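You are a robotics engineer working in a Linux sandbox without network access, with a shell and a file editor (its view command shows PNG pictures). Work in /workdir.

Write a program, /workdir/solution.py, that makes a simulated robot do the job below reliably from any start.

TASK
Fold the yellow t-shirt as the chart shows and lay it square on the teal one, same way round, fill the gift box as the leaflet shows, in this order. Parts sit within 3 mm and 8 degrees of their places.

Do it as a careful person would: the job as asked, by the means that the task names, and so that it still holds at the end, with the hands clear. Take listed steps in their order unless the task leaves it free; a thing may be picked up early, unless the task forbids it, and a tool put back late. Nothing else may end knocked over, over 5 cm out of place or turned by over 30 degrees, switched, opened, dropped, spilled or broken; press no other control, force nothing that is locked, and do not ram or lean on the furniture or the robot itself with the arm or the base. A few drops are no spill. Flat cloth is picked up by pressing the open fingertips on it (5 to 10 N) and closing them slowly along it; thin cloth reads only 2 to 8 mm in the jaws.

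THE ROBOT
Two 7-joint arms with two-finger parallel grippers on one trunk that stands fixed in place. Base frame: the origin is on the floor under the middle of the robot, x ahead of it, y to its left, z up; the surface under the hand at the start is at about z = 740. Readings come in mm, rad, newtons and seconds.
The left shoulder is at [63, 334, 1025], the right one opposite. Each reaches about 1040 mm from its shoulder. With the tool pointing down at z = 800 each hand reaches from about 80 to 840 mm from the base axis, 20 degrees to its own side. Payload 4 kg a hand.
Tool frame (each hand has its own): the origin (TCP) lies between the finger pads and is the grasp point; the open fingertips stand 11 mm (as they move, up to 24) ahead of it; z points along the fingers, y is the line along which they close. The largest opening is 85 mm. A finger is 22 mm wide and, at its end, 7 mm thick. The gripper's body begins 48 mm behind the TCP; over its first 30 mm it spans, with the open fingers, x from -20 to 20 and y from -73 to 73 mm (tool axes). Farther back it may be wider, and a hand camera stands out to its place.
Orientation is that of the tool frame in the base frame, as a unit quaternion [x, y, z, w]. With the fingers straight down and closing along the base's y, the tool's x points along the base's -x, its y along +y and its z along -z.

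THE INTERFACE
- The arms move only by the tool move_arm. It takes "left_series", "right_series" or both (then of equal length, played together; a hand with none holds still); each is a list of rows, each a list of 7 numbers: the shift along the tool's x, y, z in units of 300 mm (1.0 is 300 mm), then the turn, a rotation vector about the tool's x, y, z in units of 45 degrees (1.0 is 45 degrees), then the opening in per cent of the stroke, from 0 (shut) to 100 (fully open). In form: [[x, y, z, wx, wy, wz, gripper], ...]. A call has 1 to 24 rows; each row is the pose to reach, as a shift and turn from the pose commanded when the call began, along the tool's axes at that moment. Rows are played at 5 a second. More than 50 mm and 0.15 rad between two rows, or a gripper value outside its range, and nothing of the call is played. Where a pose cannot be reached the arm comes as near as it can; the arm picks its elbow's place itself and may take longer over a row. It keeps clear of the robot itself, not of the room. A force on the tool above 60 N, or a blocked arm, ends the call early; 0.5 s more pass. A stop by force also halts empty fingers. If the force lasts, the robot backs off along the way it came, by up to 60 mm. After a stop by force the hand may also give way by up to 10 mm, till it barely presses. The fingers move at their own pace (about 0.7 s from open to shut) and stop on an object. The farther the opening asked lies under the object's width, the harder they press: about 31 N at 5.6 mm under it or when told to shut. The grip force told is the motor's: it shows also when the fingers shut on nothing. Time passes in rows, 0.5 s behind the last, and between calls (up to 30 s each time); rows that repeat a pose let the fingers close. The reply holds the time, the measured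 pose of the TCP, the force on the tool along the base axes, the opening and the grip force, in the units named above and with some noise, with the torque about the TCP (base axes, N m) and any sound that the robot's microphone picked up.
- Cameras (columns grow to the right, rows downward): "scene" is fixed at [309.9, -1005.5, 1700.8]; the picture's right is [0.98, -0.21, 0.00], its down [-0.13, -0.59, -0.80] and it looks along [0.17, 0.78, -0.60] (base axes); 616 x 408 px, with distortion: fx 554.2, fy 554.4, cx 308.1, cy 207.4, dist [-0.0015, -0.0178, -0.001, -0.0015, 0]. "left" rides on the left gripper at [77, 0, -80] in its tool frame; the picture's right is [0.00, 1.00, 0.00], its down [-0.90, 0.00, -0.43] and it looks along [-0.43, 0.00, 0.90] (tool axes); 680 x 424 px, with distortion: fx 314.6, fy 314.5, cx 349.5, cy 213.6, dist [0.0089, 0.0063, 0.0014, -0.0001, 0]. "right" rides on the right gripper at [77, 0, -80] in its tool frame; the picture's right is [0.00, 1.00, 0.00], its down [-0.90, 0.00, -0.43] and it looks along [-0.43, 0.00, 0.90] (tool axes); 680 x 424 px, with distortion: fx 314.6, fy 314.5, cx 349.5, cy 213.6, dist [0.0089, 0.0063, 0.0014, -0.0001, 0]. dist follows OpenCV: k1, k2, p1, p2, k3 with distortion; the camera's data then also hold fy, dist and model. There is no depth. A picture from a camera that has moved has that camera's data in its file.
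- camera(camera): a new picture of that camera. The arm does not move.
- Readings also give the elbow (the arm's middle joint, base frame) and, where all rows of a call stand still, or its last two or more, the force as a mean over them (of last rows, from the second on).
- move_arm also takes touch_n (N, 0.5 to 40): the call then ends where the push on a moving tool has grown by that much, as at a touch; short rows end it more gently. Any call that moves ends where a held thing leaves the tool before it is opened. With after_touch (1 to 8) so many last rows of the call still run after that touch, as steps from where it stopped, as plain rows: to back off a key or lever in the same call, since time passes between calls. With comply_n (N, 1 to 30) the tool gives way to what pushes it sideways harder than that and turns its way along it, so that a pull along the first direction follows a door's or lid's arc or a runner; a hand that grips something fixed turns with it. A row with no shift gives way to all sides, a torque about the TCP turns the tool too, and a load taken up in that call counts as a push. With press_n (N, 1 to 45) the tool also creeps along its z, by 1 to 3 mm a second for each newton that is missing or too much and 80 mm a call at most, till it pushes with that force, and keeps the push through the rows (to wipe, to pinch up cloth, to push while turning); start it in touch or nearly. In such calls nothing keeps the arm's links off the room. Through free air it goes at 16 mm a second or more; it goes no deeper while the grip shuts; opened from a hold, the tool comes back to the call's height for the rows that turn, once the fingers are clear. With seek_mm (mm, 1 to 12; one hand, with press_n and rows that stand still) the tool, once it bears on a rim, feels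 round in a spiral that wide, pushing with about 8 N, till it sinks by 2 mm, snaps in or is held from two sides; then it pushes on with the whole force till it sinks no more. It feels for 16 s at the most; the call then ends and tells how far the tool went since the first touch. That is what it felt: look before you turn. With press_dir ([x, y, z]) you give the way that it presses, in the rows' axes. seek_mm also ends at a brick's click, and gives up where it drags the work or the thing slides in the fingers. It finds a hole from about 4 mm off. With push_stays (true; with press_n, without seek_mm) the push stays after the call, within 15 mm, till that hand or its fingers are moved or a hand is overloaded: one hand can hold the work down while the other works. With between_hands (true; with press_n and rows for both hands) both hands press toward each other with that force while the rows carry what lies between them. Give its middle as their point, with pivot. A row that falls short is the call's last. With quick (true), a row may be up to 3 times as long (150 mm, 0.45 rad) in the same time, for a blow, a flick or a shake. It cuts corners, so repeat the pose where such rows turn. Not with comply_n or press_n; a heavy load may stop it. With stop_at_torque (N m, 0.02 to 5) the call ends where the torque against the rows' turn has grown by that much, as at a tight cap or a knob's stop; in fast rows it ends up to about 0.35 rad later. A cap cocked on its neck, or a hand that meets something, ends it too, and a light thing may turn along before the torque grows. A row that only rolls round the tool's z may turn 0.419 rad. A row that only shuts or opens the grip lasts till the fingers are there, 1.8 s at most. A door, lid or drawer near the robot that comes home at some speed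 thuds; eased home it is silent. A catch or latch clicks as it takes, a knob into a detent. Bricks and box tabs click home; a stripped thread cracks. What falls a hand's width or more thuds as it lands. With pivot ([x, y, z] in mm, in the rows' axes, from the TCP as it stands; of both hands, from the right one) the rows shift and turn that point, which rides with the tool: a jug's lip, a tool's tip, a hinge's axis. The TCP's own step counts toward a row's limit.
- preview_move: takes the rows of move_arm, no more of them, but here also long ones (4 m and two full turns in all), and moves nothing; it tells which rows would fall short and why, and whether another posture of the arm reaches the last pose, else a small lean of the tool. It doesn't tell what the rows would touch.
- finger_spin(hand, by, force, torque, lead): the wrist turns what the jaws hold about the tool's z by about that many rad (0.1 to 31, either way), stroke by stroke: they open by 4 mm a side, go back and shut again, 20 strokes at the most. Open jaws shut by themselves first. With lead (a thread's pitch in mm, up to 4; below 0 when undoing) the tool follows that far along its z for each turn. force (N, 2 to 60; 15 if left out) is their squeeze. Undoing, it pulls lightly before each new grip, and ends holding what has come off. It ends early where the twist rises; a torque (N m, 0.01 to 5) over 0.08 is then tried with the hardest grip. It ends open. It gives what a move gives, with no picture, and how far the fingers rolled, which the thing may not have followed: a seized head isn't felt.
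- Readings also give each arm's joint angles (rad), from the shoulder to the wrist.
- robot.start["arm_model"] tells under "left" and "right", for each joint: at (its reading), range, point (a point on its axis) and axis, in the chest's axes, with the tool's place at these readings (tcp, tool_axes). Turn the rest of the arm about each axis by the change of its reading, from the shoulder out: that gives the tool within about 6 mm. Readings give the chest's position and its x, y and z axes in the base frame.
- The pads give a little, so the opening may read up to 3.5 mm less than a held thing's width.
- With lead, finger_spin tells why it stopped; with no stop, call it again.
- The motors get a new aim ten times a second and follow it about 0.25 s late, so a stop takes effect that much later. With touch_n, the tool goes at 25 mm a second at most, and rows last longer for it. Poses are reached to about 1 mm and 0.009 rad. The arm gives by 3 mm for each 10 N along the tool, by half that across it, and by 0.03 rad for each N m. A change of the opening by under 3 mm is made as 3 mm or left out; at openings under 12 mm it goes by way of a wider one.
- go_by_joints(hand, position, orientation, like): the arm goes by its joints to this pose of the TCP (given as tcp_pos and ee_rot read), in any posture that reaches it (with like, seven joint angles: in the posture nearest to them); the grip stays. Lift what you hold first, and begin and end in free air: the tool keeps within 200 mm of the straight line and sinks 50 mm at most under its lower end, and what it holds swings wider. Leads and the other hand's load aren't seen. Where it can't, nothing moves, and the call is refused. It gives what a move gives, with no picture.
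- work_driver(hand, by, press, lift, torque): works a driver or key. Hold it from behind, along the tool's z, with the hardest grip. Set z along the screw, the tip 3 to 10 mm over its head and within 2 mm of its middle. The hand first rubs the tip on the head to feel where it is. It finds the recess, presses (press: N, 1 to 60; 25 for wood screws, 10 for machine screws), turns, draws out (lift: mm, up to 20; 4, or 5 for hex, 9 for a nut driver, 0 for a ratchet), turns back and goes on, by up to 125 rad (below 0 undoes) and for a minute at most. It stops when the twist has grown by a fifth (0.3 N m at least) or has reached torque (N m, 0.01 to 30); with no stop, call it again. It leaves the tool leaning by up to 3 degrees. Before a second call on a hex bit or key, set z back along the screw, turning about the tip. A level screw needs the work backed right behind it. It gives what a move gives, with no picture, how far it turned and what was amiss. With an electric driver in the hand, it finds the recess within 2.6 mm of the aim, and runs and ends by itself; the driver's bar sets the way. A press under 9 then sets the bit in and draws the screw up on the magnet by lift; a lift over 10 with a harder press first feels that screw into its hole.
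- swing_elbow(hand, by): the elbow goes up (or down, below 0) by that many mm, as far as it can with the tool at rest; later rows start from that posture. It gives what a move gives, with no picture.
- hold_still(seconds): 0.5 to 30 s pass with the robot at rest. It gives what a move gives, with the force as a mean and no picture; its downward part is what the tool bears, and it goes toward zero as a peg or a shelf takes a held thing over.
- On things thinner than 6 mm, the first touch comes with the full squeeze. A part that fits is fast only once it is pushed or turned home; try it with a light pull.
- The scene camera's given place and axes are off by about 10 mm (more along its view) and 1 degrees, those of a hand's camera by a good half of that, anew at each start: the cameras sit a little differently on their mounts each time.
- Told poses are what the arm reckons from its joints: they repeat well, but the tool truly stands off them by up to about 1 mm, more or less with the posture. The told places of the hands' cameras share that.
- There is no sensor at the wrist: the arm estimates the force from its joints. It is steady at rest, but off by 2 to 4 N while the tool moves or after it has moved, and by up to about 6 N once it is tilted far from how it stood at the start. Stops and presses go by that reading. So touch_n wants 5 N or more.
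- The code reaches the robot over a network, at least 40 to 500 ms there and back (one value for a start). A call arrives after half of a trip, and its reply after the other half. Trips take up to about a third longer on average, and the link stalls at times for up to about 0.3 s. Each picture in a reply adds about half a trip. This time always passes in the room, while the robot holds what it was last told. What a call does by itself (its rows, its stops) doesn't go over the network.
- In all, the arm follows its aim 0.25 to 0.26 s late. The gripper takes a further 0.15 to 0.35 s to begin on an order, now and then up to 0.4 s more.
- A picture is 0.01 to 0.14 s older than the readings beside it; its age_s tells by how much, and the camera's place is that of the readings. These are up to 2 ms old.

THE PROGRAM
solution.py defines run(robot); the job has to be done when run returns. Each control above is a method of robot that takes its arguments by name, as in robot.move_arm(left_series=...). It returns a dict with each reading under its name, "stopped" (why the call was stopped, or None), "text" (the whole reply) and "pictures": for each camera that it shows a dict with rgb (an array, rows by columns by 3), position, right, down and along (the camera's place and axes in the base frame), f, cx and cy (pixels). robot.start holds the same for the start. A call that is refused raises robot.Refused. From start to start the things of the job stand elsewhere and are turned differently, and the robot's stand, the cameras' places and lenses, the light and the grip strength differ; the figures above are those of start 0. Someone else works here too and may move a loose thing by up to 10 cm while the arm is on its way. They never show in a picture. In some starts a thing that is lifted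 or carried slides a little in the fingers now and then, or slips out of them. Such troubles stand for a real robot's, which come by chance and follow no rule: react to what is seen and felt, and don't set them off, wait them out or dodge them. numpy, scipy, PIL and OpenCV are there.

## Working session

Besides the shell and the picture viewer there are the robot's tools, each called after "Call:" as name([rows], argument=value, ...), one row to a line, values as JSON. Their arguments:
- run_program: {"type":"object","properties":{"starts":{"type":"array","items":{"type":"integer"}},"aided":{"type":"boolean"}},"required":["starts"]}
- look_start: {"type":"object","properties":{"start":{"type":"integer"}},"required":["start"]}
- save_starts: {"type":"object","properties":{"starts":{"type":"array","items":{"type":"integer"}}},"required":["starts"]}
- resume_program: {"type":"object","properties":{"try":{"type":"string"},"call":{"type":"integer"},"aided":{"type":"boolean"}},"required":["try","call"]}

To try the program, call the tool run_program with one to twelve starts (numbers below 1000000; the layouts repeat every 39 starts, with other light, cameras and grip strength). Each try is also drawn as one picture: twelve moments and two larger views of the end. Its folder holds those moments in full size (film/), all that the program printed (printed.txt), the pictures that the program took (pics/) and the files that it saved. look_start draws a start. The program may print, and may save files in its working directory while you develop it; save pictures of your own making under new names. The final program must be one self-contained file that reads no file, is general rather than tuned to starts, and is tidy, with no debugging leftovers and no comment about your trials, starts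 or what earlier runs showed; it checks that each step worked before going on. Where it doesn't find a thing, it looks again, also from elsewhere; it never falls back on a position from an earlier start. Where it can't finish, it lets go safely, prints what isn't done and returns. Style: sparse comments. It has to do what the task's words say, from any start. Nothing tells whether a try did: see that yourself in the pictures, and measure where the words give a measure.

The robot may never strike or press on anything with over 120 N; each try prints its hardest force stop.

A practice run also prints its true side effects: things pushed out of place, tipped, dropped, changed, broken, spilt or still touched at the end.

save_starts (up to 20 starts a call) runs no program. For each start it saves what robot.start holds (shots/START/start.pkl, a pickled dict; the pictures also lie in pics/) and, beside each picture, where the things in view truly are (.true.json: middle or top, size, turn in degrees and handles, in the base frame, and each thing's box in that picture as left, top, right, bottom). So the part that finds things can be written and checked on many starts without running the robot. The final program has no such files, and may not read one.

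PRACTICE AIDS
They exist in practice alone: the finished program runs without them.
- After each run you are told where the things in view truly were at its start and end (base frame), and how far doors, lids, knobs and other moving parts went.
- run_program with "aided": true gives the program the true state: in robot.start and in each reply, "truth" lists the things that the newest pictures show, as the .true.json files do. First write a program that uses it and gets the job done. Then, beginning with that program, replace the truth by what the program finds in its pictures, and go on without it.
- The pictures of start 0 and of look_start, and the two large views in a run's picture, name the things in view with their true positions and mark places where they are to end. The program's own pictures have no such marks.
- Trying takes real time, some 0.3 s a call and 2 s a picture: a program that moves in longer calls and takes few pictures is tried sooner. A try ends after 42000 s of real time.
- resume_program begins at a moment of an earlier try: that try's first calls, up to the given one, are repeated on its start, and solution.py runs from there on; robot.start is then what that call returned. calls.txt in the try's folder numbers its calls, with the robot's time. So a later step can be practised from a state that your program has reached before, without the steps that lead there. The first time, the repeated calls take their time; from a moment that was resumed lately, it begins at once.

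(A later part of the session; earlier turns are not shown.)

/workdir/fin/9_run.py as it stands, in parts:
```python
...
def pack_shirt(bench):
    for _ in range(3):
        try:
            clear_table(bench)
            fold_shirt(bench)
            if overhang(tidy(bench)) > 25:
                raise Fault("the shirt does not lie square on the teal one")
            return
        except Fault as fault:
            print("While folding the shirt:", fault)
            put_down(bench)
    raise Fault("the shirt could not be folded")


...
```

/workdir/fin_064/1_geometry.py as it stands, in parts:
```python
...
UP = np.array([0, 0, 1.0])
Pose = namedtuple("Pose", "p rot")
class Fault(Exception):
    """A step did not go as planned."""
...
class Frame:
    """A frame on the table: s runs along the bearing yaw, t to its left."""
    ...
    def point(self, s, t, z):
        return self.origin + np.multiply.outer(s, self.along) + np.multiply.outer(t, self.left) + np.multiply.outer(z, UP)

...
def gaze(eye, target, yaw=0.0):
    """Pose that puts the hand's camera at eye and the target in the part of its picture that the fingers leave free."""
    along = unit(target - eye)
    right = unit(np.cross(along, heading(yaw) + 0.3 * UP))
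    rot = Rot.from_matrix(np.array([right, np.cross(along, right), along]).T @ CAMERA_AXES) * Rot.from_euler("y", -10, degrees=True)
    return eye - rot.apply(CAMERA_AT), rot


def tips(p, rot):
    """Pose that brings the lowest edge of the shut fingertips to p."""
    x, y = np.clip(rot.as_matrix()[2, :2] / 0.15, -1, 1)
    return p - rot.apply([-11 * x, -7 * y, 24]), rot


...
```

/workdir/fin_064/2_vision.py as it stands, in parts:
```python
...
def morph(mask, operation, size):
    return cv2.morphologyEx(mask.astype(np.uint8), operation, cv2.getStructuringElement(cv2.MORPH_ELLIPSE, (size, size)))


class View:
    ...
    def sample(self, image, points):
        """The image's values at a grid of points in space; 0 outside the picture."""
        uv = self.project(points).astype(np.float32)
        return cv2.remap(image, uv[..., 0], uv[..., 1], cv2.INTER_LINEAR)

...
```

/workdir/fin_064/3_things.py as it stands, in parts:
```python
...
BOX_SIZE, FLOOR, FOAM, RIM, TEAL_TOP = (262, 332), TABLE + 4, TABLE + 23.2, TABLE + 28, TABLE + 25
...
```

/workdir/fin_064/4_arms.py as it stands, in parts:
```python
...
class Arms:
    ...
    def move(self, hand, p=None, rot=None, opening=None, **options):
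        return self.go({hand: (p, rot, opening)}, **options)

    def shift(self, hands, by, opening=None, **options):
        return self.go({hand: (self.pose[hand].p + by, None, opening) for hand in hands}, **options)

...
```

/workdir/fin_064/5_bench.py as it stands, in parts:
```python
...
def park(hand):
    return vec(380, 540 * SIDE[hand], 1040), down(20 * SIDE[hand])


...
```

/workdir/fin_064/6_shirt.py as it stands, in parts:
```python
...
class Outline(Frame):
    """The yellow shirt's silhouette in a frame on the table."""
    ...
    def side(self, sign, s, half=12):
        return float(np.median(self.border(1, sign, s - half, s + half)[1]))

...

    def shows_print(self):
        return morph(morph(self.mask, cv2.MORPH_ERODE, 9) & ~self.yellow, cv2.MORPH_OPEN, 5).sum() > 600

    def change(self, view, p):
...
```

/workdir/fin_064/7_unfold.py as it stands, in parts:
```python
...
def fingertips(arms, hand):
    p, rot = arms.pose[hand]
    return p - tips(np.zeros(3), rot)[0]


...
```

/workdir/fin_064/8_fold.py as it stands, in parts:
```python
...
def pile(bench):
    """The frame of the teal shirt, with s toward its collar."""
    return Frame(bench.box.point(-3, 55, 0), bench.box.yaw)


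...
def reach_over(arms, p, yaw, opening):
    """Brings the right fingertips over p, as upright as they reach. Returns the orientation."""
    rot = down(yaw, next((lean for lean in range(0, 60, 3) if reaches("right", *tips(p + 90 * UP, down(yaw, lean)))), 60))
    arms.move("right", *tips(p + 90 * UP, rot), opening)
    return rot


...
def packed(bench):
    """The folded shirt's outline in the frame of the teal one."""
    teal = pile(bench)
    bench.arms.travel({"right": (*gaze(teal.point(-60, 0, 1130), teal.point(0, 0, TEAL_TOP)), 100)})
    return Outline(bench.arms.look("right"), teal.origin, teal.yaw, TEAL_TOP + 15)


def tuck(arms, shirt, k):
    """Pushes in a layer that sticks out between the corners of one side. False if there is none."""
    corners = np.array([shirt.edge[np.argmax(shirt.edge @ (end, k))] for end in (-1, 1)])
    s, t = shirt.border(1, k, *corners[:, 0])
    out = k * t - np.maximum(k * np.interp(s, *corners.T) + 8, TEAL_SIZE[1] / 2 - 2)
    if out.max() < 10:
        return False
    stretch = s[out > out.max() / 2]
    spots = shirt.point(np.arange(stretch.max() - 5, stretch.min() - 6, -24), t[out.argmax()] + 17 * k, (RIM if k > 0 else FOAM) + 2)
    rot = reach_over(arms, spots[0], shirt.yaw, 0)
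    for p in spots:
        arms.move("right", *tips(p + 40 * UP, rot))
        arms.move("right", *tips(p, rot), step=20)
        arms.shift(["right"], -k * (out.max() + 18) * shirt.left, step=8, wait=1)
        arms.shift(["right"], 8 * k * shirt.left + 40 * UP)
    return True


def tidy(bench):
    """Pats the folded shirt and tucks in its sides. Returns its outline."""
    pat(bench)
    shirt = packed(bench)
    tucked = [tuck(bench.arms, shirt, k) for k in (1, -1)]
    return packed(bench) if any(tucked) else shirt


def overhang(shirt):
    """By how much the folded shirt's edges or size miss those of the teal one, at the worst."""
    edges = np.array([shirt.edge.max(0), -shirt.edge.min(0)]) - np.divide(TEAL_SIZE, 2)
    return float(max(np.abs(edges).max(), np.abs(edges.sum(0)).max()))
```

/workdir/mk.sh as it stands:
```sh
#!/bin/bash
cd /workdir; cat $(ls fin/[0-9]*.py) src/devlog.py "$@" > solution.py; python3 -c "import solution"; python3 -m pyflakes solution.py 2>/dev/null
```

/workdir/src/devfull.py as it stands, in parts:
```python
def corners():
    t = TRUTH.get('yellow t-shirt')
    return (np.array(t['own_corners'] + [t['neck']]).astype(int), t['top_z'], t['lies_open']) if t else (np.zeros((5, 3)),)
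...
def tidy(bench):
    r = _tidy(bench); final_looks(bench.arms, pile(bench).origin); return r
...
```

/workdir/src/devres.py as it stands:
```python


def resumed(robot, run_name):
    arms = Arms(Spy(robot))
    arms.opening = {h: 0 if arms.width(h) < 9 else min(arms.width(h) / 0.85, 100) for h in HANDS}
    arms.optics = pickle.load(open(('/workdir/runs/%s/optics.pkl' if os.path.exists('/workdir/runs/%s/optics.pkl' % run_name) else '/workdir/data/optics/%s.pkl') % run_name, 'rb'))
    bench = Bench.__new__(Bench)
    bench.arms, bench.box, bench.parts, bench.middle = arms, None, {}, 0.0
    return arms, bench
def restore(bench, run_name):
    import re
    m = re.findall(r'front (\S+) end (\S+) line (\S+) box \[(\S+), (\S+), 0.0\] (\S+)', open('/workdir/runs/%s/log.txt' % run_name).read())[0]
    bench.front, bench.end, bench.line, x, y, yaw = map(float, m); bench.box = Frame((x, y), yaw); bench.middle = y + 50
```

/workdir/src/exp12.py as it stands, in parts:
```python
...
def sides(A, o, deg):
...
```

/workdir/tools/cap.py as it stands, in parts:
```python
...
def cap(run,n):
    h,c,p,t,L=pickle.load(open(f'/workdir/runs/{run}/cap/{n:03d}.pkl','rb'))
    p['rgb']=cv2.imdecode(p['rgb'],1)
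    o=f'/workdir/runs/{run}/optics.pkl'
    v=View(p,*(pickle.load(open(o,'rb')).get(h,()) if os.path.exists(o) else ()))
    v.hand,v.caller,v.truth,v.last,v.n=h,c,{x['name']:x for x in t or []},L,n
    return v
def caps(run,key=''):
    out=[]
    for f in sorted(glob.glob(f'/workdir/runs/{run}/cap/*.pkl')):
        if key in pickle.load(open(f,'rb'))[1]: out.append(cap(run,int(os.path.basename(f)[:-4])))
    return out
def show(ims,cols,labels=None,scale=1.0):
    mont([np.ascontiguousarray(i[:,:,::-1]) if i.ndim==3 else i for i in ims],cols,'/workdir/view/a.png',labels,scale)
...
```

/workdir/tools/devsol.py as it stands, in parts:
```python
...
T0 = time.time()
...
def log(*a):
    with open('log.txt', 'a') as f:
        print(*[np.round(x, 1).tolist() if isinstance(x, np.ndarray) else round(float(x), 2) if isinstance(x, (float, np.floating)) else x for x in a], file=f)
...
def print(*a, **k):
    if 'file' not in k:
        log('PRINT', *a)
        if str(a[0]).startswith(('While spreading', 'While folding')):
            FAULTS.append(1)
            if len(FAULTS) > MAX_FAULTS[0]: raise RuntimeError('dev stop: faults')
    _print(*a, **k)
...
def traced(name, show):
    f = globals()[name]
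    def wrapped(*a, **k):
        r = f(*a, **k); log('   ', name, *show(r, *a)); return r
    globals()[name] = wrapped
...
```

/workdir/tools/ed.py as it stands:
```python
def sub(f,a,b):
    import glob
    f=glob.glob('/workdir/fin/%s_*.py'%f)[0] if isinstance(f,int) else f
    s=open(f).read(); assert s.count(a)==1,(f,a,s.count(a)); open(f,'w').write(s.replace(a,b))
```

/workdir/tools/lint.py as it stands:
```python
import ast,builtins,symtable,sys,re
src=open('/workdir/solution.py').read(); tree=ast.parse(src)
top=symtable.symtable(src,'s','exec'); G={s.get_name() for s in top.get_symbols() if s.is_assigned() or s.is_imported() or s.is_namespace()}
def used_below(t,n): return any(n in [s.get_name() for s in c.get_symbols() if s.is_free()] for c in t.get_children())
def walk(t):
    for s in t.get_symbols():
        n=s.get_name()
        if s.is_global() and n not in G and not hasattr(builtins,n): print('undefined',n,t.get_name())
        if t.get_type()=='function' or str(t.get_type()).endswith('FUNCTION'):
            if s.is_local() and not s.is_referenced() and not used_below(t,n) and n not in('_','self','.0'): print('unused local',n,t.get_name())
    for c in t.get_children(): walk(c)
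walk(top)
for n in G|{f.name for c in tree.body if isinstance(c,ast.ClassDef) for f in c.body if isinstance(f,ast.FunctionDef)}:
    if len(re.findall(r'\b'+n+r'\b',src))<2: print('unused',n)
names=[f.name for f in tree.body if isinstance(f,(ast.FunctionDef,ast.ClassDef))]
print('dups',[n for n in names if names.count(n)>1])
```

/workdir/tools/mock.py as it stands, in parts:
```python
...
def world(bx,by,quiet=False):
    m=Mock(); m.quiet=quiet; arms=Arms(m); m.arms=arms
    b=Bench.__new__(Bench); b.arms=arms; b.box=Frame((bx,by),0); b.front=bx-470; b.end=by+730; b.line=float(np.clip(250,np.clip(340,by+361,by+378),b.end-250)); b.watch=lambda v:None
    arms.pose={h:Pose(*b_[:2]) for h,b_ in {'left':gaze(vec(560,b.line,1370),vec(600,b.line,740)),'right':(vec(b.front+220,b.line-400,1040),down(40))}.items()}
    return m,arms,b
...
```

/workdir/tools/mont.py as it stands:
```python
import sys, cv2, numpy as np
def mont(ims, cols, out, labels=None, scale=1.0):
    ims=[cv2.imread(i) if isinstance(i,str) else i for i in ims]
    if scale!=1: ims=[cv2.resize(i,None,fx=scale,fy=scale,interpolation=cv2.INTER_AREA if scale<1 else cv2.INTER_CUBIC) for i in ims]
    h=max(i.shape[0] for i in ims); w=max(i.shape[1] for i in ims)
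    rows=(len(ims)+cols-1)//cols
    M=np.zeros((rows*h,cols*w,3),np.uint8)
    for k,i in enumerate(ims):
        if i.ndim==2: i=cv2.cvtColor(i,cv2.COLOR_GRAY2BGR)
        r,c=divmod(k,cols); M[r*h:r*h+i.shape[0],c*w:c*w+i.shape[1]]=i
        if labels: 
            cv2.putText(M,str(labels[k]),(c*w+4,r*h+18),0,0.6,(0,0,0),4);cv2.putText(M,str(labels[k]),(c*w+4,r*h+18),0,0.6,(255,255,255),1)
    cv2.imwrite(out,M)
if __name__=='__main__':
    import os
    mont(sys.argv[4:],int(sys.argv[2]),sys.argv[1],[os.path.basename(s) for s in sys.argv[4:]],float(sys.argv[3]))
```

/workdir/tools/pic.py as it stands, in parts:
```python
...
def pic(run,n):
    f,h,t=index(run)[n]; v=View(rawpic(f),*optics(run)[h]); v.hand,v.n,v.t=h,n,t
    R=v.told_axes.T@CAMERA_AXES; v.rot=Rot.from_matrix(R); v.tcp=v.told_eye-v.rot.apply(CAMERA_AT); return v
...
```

View /workdir/view/b.png

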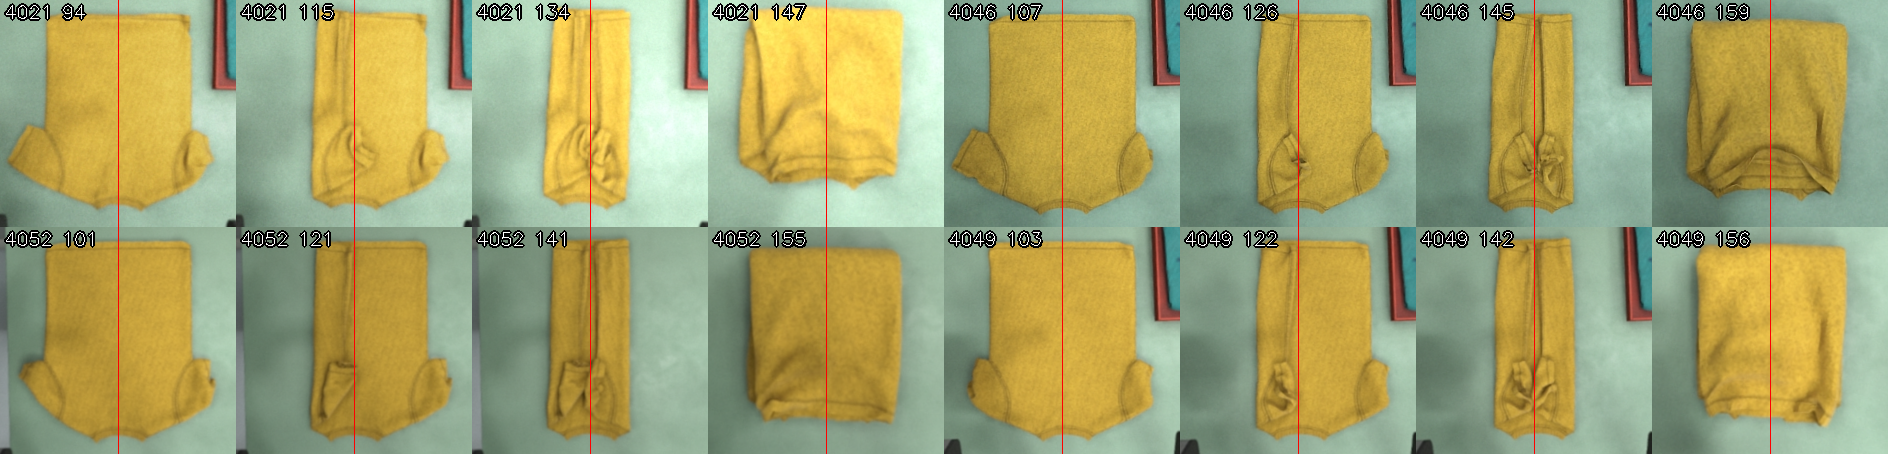

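View /workdir/view/a.png

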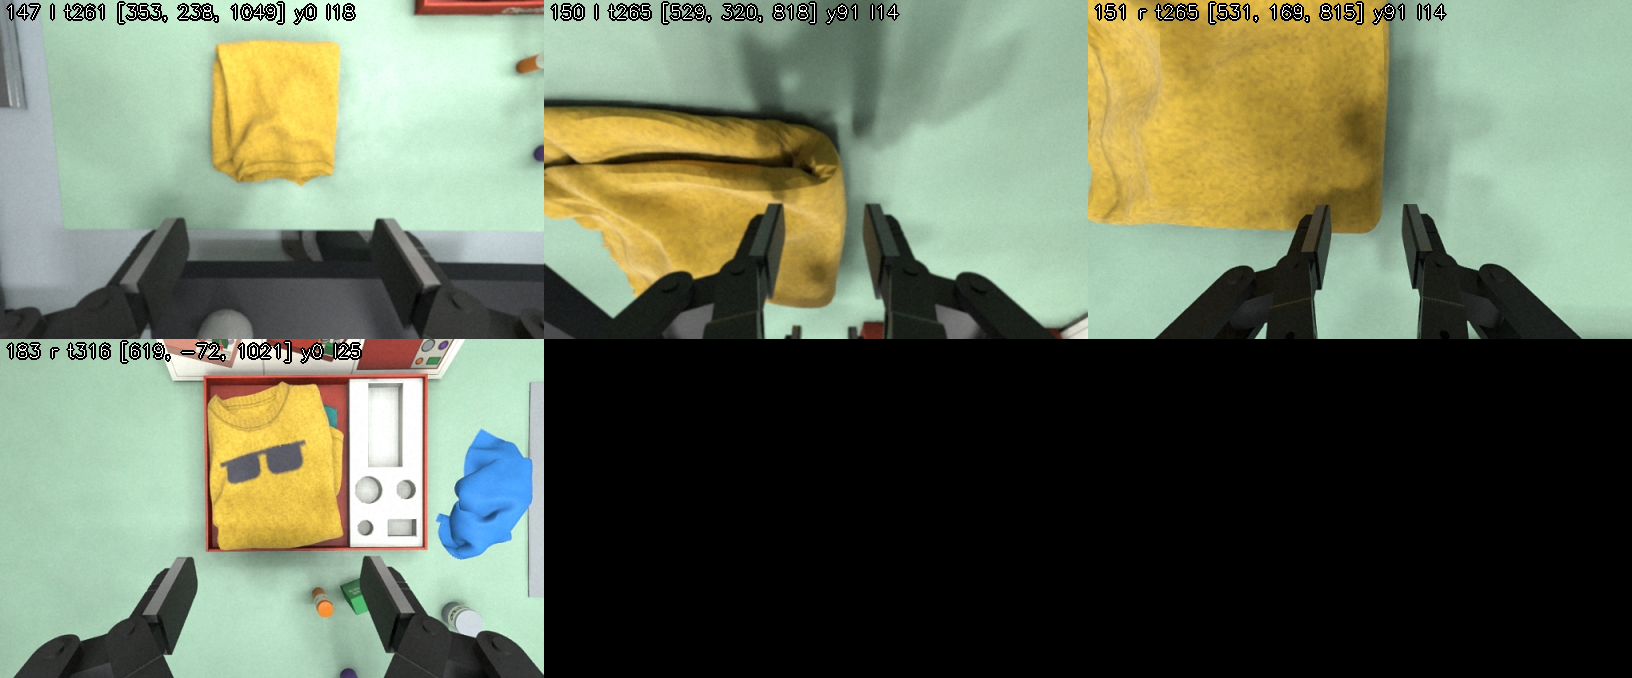

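```bash
cd /workdir; python3 - <<'EOF'
exec(open('/workdir/tools/ed.py').read())
sub(6,'''    def shows_print(self):
        return morph(morph(self.mask, cv2.MORPH_ERODE, 9) & ~self.yellow, cv2.MORPH_OPEN, 5).sum() > 600
''','''    def print_spots(self):
        return np.argwhere(morph(morph(self.mask, cv2.MORPH_ERODE, 9) & ~self.yellow, cv2.MORPH_OPEN, 5)) - self.SPAN

    def shows_print(self):
        return len(self.print_spots()) > 600
''')
sub(8,'''def tuck(arms, shirt, k):''','''def collar_offset(shirt):
    """How far left of the middle the collar lies, told by the place and the slant of the print below it."""
    if not shirt.shows_print():
        raise Fault("the shirt does not lie face up")
    s, t = shirt.print_spots().T
    return float(t.mean() - 85 * np.polyfit(t, s, 1)[0])


def straighten(arms, shirt):
    """Draws the collar end toward the middle under the open fingertips. False if it lies there already."""
    middle = (shirt.side(1, 55) + shirt.side(-1, 55)) / 2
    error = np.clip((collar_offset(shirt) + middle) / 2, -30, 30)
    if abs(error) < 14:
        return False
    p = shirt.point(45, middle, TEAL_TOP + 9)
    rot = reach_over(arms, p, shirt.yaw, 60)
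    arms.move("right", *tips(p, rot), step=20)
    arms.shift(["right"], -0.85 * error * shirt.left, step=6, wait=1)
    arms.shift(["right"], 60 * UP, step=20)
    return True


def tuck(arms, shirt, k):''')
EOF
cat > src/d65.py <<'EOF'


def run(robot):
    MAX_TIME[0] = time.time() - T0 + 1200
    arms, bench = resumed(robot, '064_start4021')
    bench.box = Frame((719, -130), 0)
    for _ in range(3):
        shirt = packed(bench); log('STATE', collar_offset(shirt), overhang(shirt), *corners(), TRUTH.get('gift box', {}).get('centre'), TRUTH.get('folded teal t-shirt', {}).get('centre'))
        if _ == 2 or not straighten(arms, shirt): break
EOF
./mk.sh src/devfull.py src/devres.py src/d65.py; cat > /tmp/u.py <<'EOF'
exec(open('/workdir/tools/mock.py').read())
exec(open('/workdir/tools/pic.py').read().split("\nif __name__")[0].split("\n",1)[1])
out=[]
for r in pickle.load(open('/workdir/data/skew_old.pkl','rb'))+pickle.load(open('/workdir/data/skew_064.pkl','rb')):
    m,arms,b=world(r['bx'],r['by'],True); t=pile(b); arms.pose={'left':Pose(*park('left')),'right':Pose(*gaze(t.point(-60, 0, 1130), t.point(0, 0, TEAL_TOP)))}
    o=Outline(pic(r['run'],r['calls'][1]),t.origin,0,780)
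    out.append('%s:%.0f%s'%(r['run'][-4:],collar_offset(o),'*'*straighten(arms,o)))
print(' '.join(out))
EOF
python3 /tmp/u.py
```

```text
1018:17 1020:13 1022:-4 1025:8 1028:-8 1032:9 1033:6 1034:-11 1035:-17 1039:2 1040:-9 1041:-14 1044:14* 1045:-8 1046:-13 1047:5 1050:-13 1051:-7 1052:-4 3004:-18* 3005:11 3006:-1 3008:-18* 3010:10 3012:10 3013:-2 3015:3 3016:18 3018:9 3019:-10 3025:-9 3003:2 3008:-23* 3009:-5 3019:-15 3020:-3 3024:-21* 3026:-29* 3027:4 3031:2 3037:-19* 3038:-20* 4021:42* 4025:10 4028:5 4031:-9 4032:8 4036:-12 4040:-13 4042:2 4046:21* 4049:-21 4052:15* 4054:5
```

Call:
resume_program(try="064_start4021", call=182, aided=true)

```text
start 4021: the program ran to its end; ended at 336 s after 14 calls; force stops 0; side effects: none; picture: runs/065_start4021/film.png
truly, at the start (base frame, mm): yellow t-shirt middle [681.0, 395.0, 761.0], its own corners (two of the hem, then the upper outer ends) [[645.0, 391.0, 750.0], [671.0, 398.0, 741.0], [704.0, 344.0, 741.0], [604.0, 455.0, 741.0]], the middle of its top edge [717.0, 443.0, 743.0], 22% lying open; small glasses case middle [520.0, 160.0, 759.0], turned -14.0 degrees; strap tin middle [481.0, -353.0, 757.0], turned 14.0 degrees; lens mist bottle middle [381.0, -183.0, 783.0], turned 155.0 degrees; sun stick middle [514.0, -136.0, 771.0], turned 111.0 degrees; wipes box middle [524.0, -195.0, 770.0], turned 111.0 degrees; gift box middle [720.0, -130.0, 754.0], turned -90.0 degrees; blue cloth middle [666.0, -392.0, 762.0], its own corners [[679.0, -445.0, 740.0], [778.0, -397.0, 740.0], [721.0, -446.0, 771.0], [630.0, -325.0, 740.0]], 20% lying open; folded teal t-shirt middle [717.0, -75.0, 754.0], turned -90.0 degrees
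truly, at the end (base frame, mm): yellow t-shirt middle [703.0, -75.0, 777.0], its own corners (two of the hem, then the upper outer ends) [[783.0, -52.0, 770.0], [777.0, -116.0, 771.0], [741.0, -107.0, 778.0], [729.0, -78.0, 787.0]], the middle of its top edge [826.0, -57.0, 766.0], 29% lying open; small glasses case middle [352.0, -315.0, 759.0], turned -87.0 degrees; strap tin middle [481.0, -353.0, 757.0], turned 14.0 degrees; lens mist bottle middle [381.0, -183.0, 783.0], turned 155.0 degrees; sun stick middle [514.0, -136.0, 771.0], turned 111.0 degrees; wipes box middle [524.0, -195.0, 770.0], turned 111.0 degrees; folded teal t-shirt middle [717.0, -75.0, 754.0], turned -90.0 degrees; gift box middle [720.0, -130.0, 754.0], turned -90.0 degrees; gift box leaflet middle [951.0, -120.0, 873.0], turned -90.0 degrees; blue cloth middle [666.0, -392.0, 762.0], its own corners [[679.0, -445.0, 740.0], [778.0, -397.0, 740.0], [721.0, -446.0, 771.0], [630.0, -325.0, 740.0]], 20% lying open
```

```bash
cd /workdir; cut -c1-230 runs/065_start4021/log.txt; cat > tools/t65.py <<'EOF'
exec(open('/workdir/tools/cap.py').read().split("import os\nif __name__")[0])
ims=[];lab=[]
for run in sys.argv[1:]:
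  for v in caps(run,'packed'):
    o=Outline(v,(716,-75),0,780); S,T=np.mgrid[150:-150:-0.85,135:-135:-0.85]
    print(v.n,'L',[round(o.side(1,s,6)) for s in (-85,-40,0,40,70)],'R',[round(o.side(-1,s,6)) for s in (-85,-40,0,40,70)],np.ptp(o.edge,axis=0),overhang(o),round(collar_offset(o)))
    im=v.sample(v.rgb,o.point(S,T,780)).copy(); cv2.rectangle(im,(int(41/.85),int(36/.85)),(int(229/.85),int(264/.85)),(0,0,255),1); ims.append(im); lab.append(str(v.n))
show(ims,5,lab,1.0)
EOF
rm -f view/a.png; python3 tools/t65.py 065_start4021
```

```text
1 t318 r1661 move travel:639<packed:1543 | r [620.5, -74.8, 1023.5] F[1, 2, 1] w84.8 g0 e1396
2 t318 r1662 came packed:1544<run:1861 right
    overhang 6.5
STATE 40.4 6.5 [[781, -48, 773], [777, -110, 772], [742, -100, 779], [727, -70, 786], [822, -32, 766]] 798.0 0.29 [720.0, -130.0, 754.0] [717.0, -75.0, 754.0]
3 t321 r1664 move reach_over:1525<straighten:1562 | r [766.4, -59.8, 889.9] F[0, 0, 1] w50.9 g0 e1226
4 t322 r1675 move straighten:1563<run:1862 | r [766.5, -59.8, 800.0] F[-1, 1, 2] w50.9 g0 e1198
5 t325 r1712 move straighten:1564<run:1862 | r [766.4, -83.6, 799.5] F[0, 2, 3] w50.9 g0 e1209
6 t326 r1725 move straighten:1565<run:1862 | r [765.5, -83.8, 859.0] F[0, 1, 1] w50.9 g0 e1232
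7 t328 r1726 move travel:639<packed:1543 | r [620.4, -76.2, 1024.4] F[-1, 0, -1] w84.8 g0 e1396
8 t328 r1727 came packed:1544<run:1861 right
    overhang 5.5
STATE 24.62 5.5 [[782, -51, 770], [777, -113, 771], [741, -104, 778], [728, -75, 786], [824, -46, 766]] 802.0 0.3 [720.0, -130.0, 754.0] [717.0, -75.0, 754.0]
9 t330 r1729 move reach_over:1525<straighten:1562 | r [765.4, -64.5, 889.0] F[0, 2, 2] w50.9 g0 e1229
10 t331 r1736 move straighten:1563<run:1862 | r [765.6, -64.6, 800.2] F[0, 1, 2] w50.9 g0 e1202
11 t333 r1755 move straighten:1564<run:1862 | r [766.0, -80.3, 799.4] F[1, 4, 3] w50.9 g0 e1208
12 t334 r1767 move straighten:1565<run:1862 | r [765.7, -79.8, 858.5] F[1, 0, 2] w50.9 g0 e1230
13 t336 r1769 move travel:639<packed:1543 | r [620.3, -75.5, 1024.0] F[1, 1, 0] w84.8 g0 e1396
14 t336 r1769 came packed:1544<run:1861 right
    overhang 4.5
STATE 12.24 4.5 [[783, -52, 770], [777, -116, 771], [741, -107, 778], [729, -78, 787], [826, -57, 766]] 803.0 0.29 [720.0, -130.0, 754.0] [717.0, -75.0, 754.0]
2 L [92, 99, 98, 99, 100] R [-80, -78, -82, -82, -58] [228. 183.] 11.5 43
8 L [85, 92, 94, 100, 100] R [-81, -78, -84, -84, -67] [224. 185.] 9.5 27
14 L [83, 88, 91, 96, 97] R [-82, -80, -84, -86, -75] [224. 185.] 7.5 15
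```

View /workdir/view/a.png

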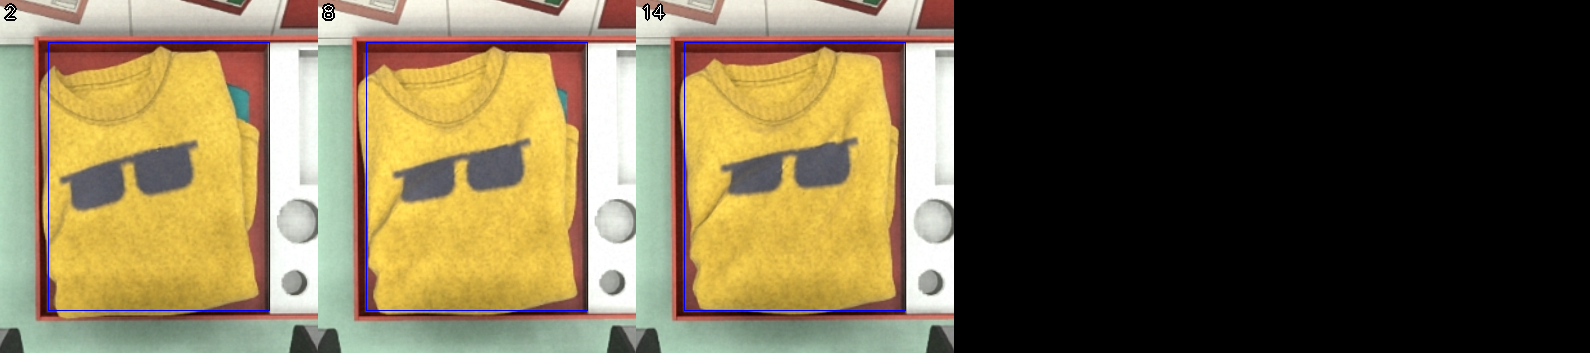

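```bash
cd /workdir; python3 - <<'EOF'
exec(open('/workdir/tools/ed.py').read())
sub(8,"error = np.clip((collar_offset(shirt) + middle) / 2, -30, 30)\n    if abs(error) < 14:","error = np.clip((collar_offset(shirt) + middle) / 2, -28, 28)\n    if abs(error) < 12:")
sub(8,"-0.85 * error * shirt.left","-error * shirt.left")
sub(8,'''    """Pats the folded shirt and tucks in its sides. Returns its outline."""
    pat(bench)
    shirt = packed(bench)
''','''    """Pats the folded shirt, straightens it and tucks in its sides. Returns its outline."""
    pat(bench)
    shirt = packed(bench)
    if straighten(bench.arms, shirt):
        straighten(bench.arms, packed(bench))
        pat(bench)
        shirt = packed(bench)
''')
sub(9,'''            if overhang(tidy(bench)) > 25:
''','''            shirt = tidy(bench)
            if overhang(shirt) > 25 or abs(collar_offset(shirt)) > 30:
''')
EOF
cat > src/d65.py <<'EOF'


_pat = pat; PATS = []
def pat(bench):
    PATS.append(1)
    if len(PATS) > 1: _pat(bench)
traced('packed', lambda r, *a: (collar_offset(r), *corners()))
def run(robot):
    MAX_TIME[0] = 9000
    arms, bench = resumed(robot, '064_start4021')
    bench.box = Frame((719, -130), 0)
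    tidy(bench)
EOF
./mk.sh src/devfull.py src/devres.py src/d65.py; grep -h "^END" runs/0[345]*/log.txt | sed 's/.*\]\] \([0-9.]*\) \[\[.*/\1/' | tr '\n' ' '
```

```text
805.0 800.0 803.0 806.0 804.0 808.0 813.0 810.0 803.0 810.0 803.0 801.0 804.0 811.0 809.0 809.0 804.0 797.0 798.0 797.0 797.0 796.0 798.0 797.0 797.0 802.0 798.0 803.0 794.0 
```

Call:
resume_program(try="064_start4021", call=182, aided=true)

```text
start 4021: the program ran to its end; ended at 368 s after 35 calls; force stops 0; side effects: none; picture: runs/066_start4021/film.png
truly, at the start (base frame, mm): yellow t-shirt middle [681.0, 395.0, 761.0], its own corners (two of the hem, then the upper outer ends) [[645.0, 391.0, 750.0], [671.0, 398.0, 741.0], [704.0, 344.0, 741.0], [604.0, 455.0, 741.0]], the middle of its top edge [717.0, 443.0, 743.0], 22% lying open; small glasses case middle [520.0, 160.0, 759.0], turned -14.0 degrees; strap tin middle [481.0, -353.0, 757.0], turned 14.0 degrees; lens mist bottle middle [381.0, -183.0, 783.0], turned 155.0 degrees; sun stick middle [514.0, -136.0, 771.0], turned 111.0 degrees; wipes box middle [524.0, -195.0, 770.0], turned 111.0 degrees; gift box middle [720.0, -130.0, 754.0], turned -90.0 degrees; blue cloth middle [666.0, -392.0, 762.0], its own corners [[679.0, -445.0, 740.0], [778.0, -397.0, 740.0], [721.0, -446.0, 771.0], [630.0, -325.0, 740.0]], 20% lying open; folded teal t-shirt middle [717.0, -75.0, 754.0], turned -90.0 degrees
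truly, at the end (base frame, mm): yellow t-shirt middle [703.0, -74.0, 776.0], its own corners (two of the hem, then the upper outer ends) [[782.0, -53.0, 770.0], [777.0, -116.0, 771.0], [741.0, -106.0, 778.0], [728.0, -76.0, 786.0]], the middle of its top edge [827.0, -53.0, 766.0], 30% lying open; small glasses case middle [352.0, -315.0, 759.0], turned -87.0 degrees; strap tin middle [481.0, -353.0, 757.0], turned 14.0 degrees; lens mist bottle middle [381.0, -183.0, 783.0], turned 155.0 degrees; sun stick middle [514.0, -136.0, 771.0], turned 111.0 degrees; wipes box middle [524.0, -195.0, 770.0], turned 111.0 degrees; folded teal t-shirt middle [717.0, -75.0, 754.0], turned -90.0 degrees; gift box middle [720.0, -130.0, 754.0], turned -90.0 degrees; gift box leaflet middle [951.0, -120.0, 873.0], turned -90.0 degrees; blue cloth middle [666.0, -392.0, 762.0], its own corners [[679.0, -445.0, 740.0], [778.0, -397.0, 740.0], [721.0, -446.0, 771.0], [630.0, -325.0, 740.0]], 20% lying open
```

```bash
cd /workdir; grep -E "packed |END" runs/066_start4021/log.txt | cut -c1-230; rm -f view/a.png; python3 tools/t65.py 066_start4021
```

```text
    packed 40.24 [[781, -48, 773], [777, -110, 772], [742, -100, 779], [727, -70, 786], [822, -32, 766]] 798.0 0.29
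    packed 21.05 [[782, -52, 770], [777, -115, 771], [741, -106, 778], [728, -76, 786], [824, -50, 766]] 803.0 0.3
    packed 18.78 [[782, -53, 770], [777, -116, 771], [741, -106, 778], [728, -76, 786], [827, -53, 766]] 796.0 0.3
END [716.0, -75.0, 0.0] [[114, -78, 3], [93, 100, 5], [-117, 79, 23], [-105, -92, 11]] 796.0 [[66, 22, 5], [61, -41, 6], [25, -31, 13], [12, -1, 21], [111, 22, 1]]
2 L [92, 99, 98, 99, 100] R [-80, -77, -82, -82, -58] [228. 184.] 10.5 43
8 L [84, 90, 93, 99, 100] R [-81, -80, -84, -85, -70] [225. 186.] 8.5 24
32 L [82, 89, 91, 98, 99] R [-81, -80, -85, -85, -73] [226. 187.] 7.5 22
```

View /workdir/view/a.png

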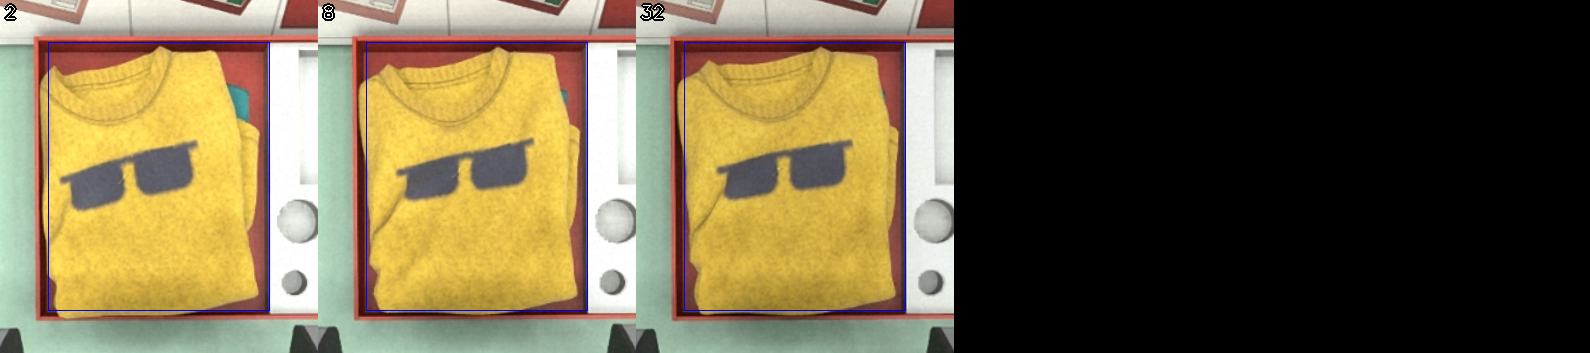

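```bash
cd /workdir; python3 - <<'EOF'
exec(open('/workdir/tools/ed.py').read())
sub(8,"/ 2, -28, 28)","/ 2, -25, 25)")
sub(8,"-error * shirt.left","-(error + 4 * np.sign(error)) * shirt.left")
sub(8,'''    shirt = packed(bench)
    if straighten(bench.arms, shirt):
        straighten(bench.arms, packed(bench))
        pat(bench)
''','''    shirt, strokes = packed(bench), 0
    while strokes < 3 and straighten(bench.arms, shirt):
        shirt, strokes = packed(bench), strokes + 1
    if strokes:
        pat(bench)
''')
EOF
cat fin/[0-9]*.py > solution.py; python3 tools/lint.py | grep -v local; python3 /tmp/u.py; python3 -c "import solution"; rm -rf fin_067; cp -r fin fin_067; cp solution.py data/solution_067.py; diff data/solution_064.py solution.py
```

```text
unused run
dups []
1018:17 1020:13 1022:-4 1025:8 1028:-8 1032:9 1033:6 1034:-11 1035:-17* 1039:2 1040:-9 1041:-14 1044:14* 1045:-8 1046:-13 1047:5 1050:-13* 1051:-7 1052:-4 3004:-18* 3005:11 3006:-1 3008:-18* 3010:10 3012:10 3013:-2 3015:3 3016:18* 3018:9 3019:-10 3025:-9 3003:2 3008:-23* 3009:-5 3019:-15* 3020:-3 3024:-21* 3026:-29* 3027:4 3031:2 3037:-19* 3038:-20* 4021:42* 4025:10 4028:5 4031:-9 4032:8 4036:-12 4040:-13 4042:2 4046:21* 4049:-21* 4052:15* 4054:5
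1069a1070,1072
>     def print_spots(self):
>         return np.argwhere(morph(morph(self.mask, cv2.MORPH_ERODE, 9) & ~self.yellow, cv2.MORPH_OPEN, 5)) - self.SPAN
> 
1071c1074
<         return morph(morph(self.mask, cv2.MORPH_ERODE, 9) & ~self.yellow, cv2.MORPH_OPEN, 5).sum() > 600
---
>         return len(self.print_spots()) > 600
1543a1547,1568
> def collar_offset(shirt):
>     """How far left of the middle the collar lies, told by the place and the slant of the print below it."""
>     if not shirt.shows_print():
>         raise Fault("the shirt does not lie face up")
>     s, t = shirt.print_spots().T
>     return float(t.mean() - 85 * np.polyfit(t, s, 1)[0])
> 
> 
> def straighten(arms, shirt):
>     """Draws the collar end toward the middle under the open fingertips. False if it lies there already."""
>     middle = (shirt.side(1, 55) + shirt.side(-1, 55)) / 2
>     error = np.clip((collar_offset(shirt) + middle) / 2, -25, 25)
>     if abs(error) < 12:
>         return False
>     p = shirt.point(45, middle, TEAL_TOP + 9)
>     rot = reach_over(arms, p, shirt.yaw, 60)
>     arms.move("right", *tips(p, rot), step=20)
>     arms.shift(["right"], -(error + 4 * np.sign(error)) * shirt.left, step=6, wait=1)
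>     arms.shift(["right"], 60 * UP, step=20)
>     return True
> 
> 
1563c1588
<     """Pats the folded shirt and tucks in its sides. Returns its outline."""
---
>     """Pats the folded shirt, straightens it and tucks in its sides. Returns its outline."""
1565c1590,1595
<     shirt = packed(bench)
---
>     shirt, strokes = packed(bench), 0
>     while strokes < 3 and straighten(bench.arms, shirt):
>         shirt, strokes = packed(bench), strokes + 1
>     if strokes:
>         pat(bench)
>         shirt = packed(bench)
1678c1708,1709
<             if overhang(tidy(bench)) > 25:
---
>             shirt = tidy(bench)
>             if overhang(shirt) > 25 or abs(collar_offset(shirt)) > 30:
```

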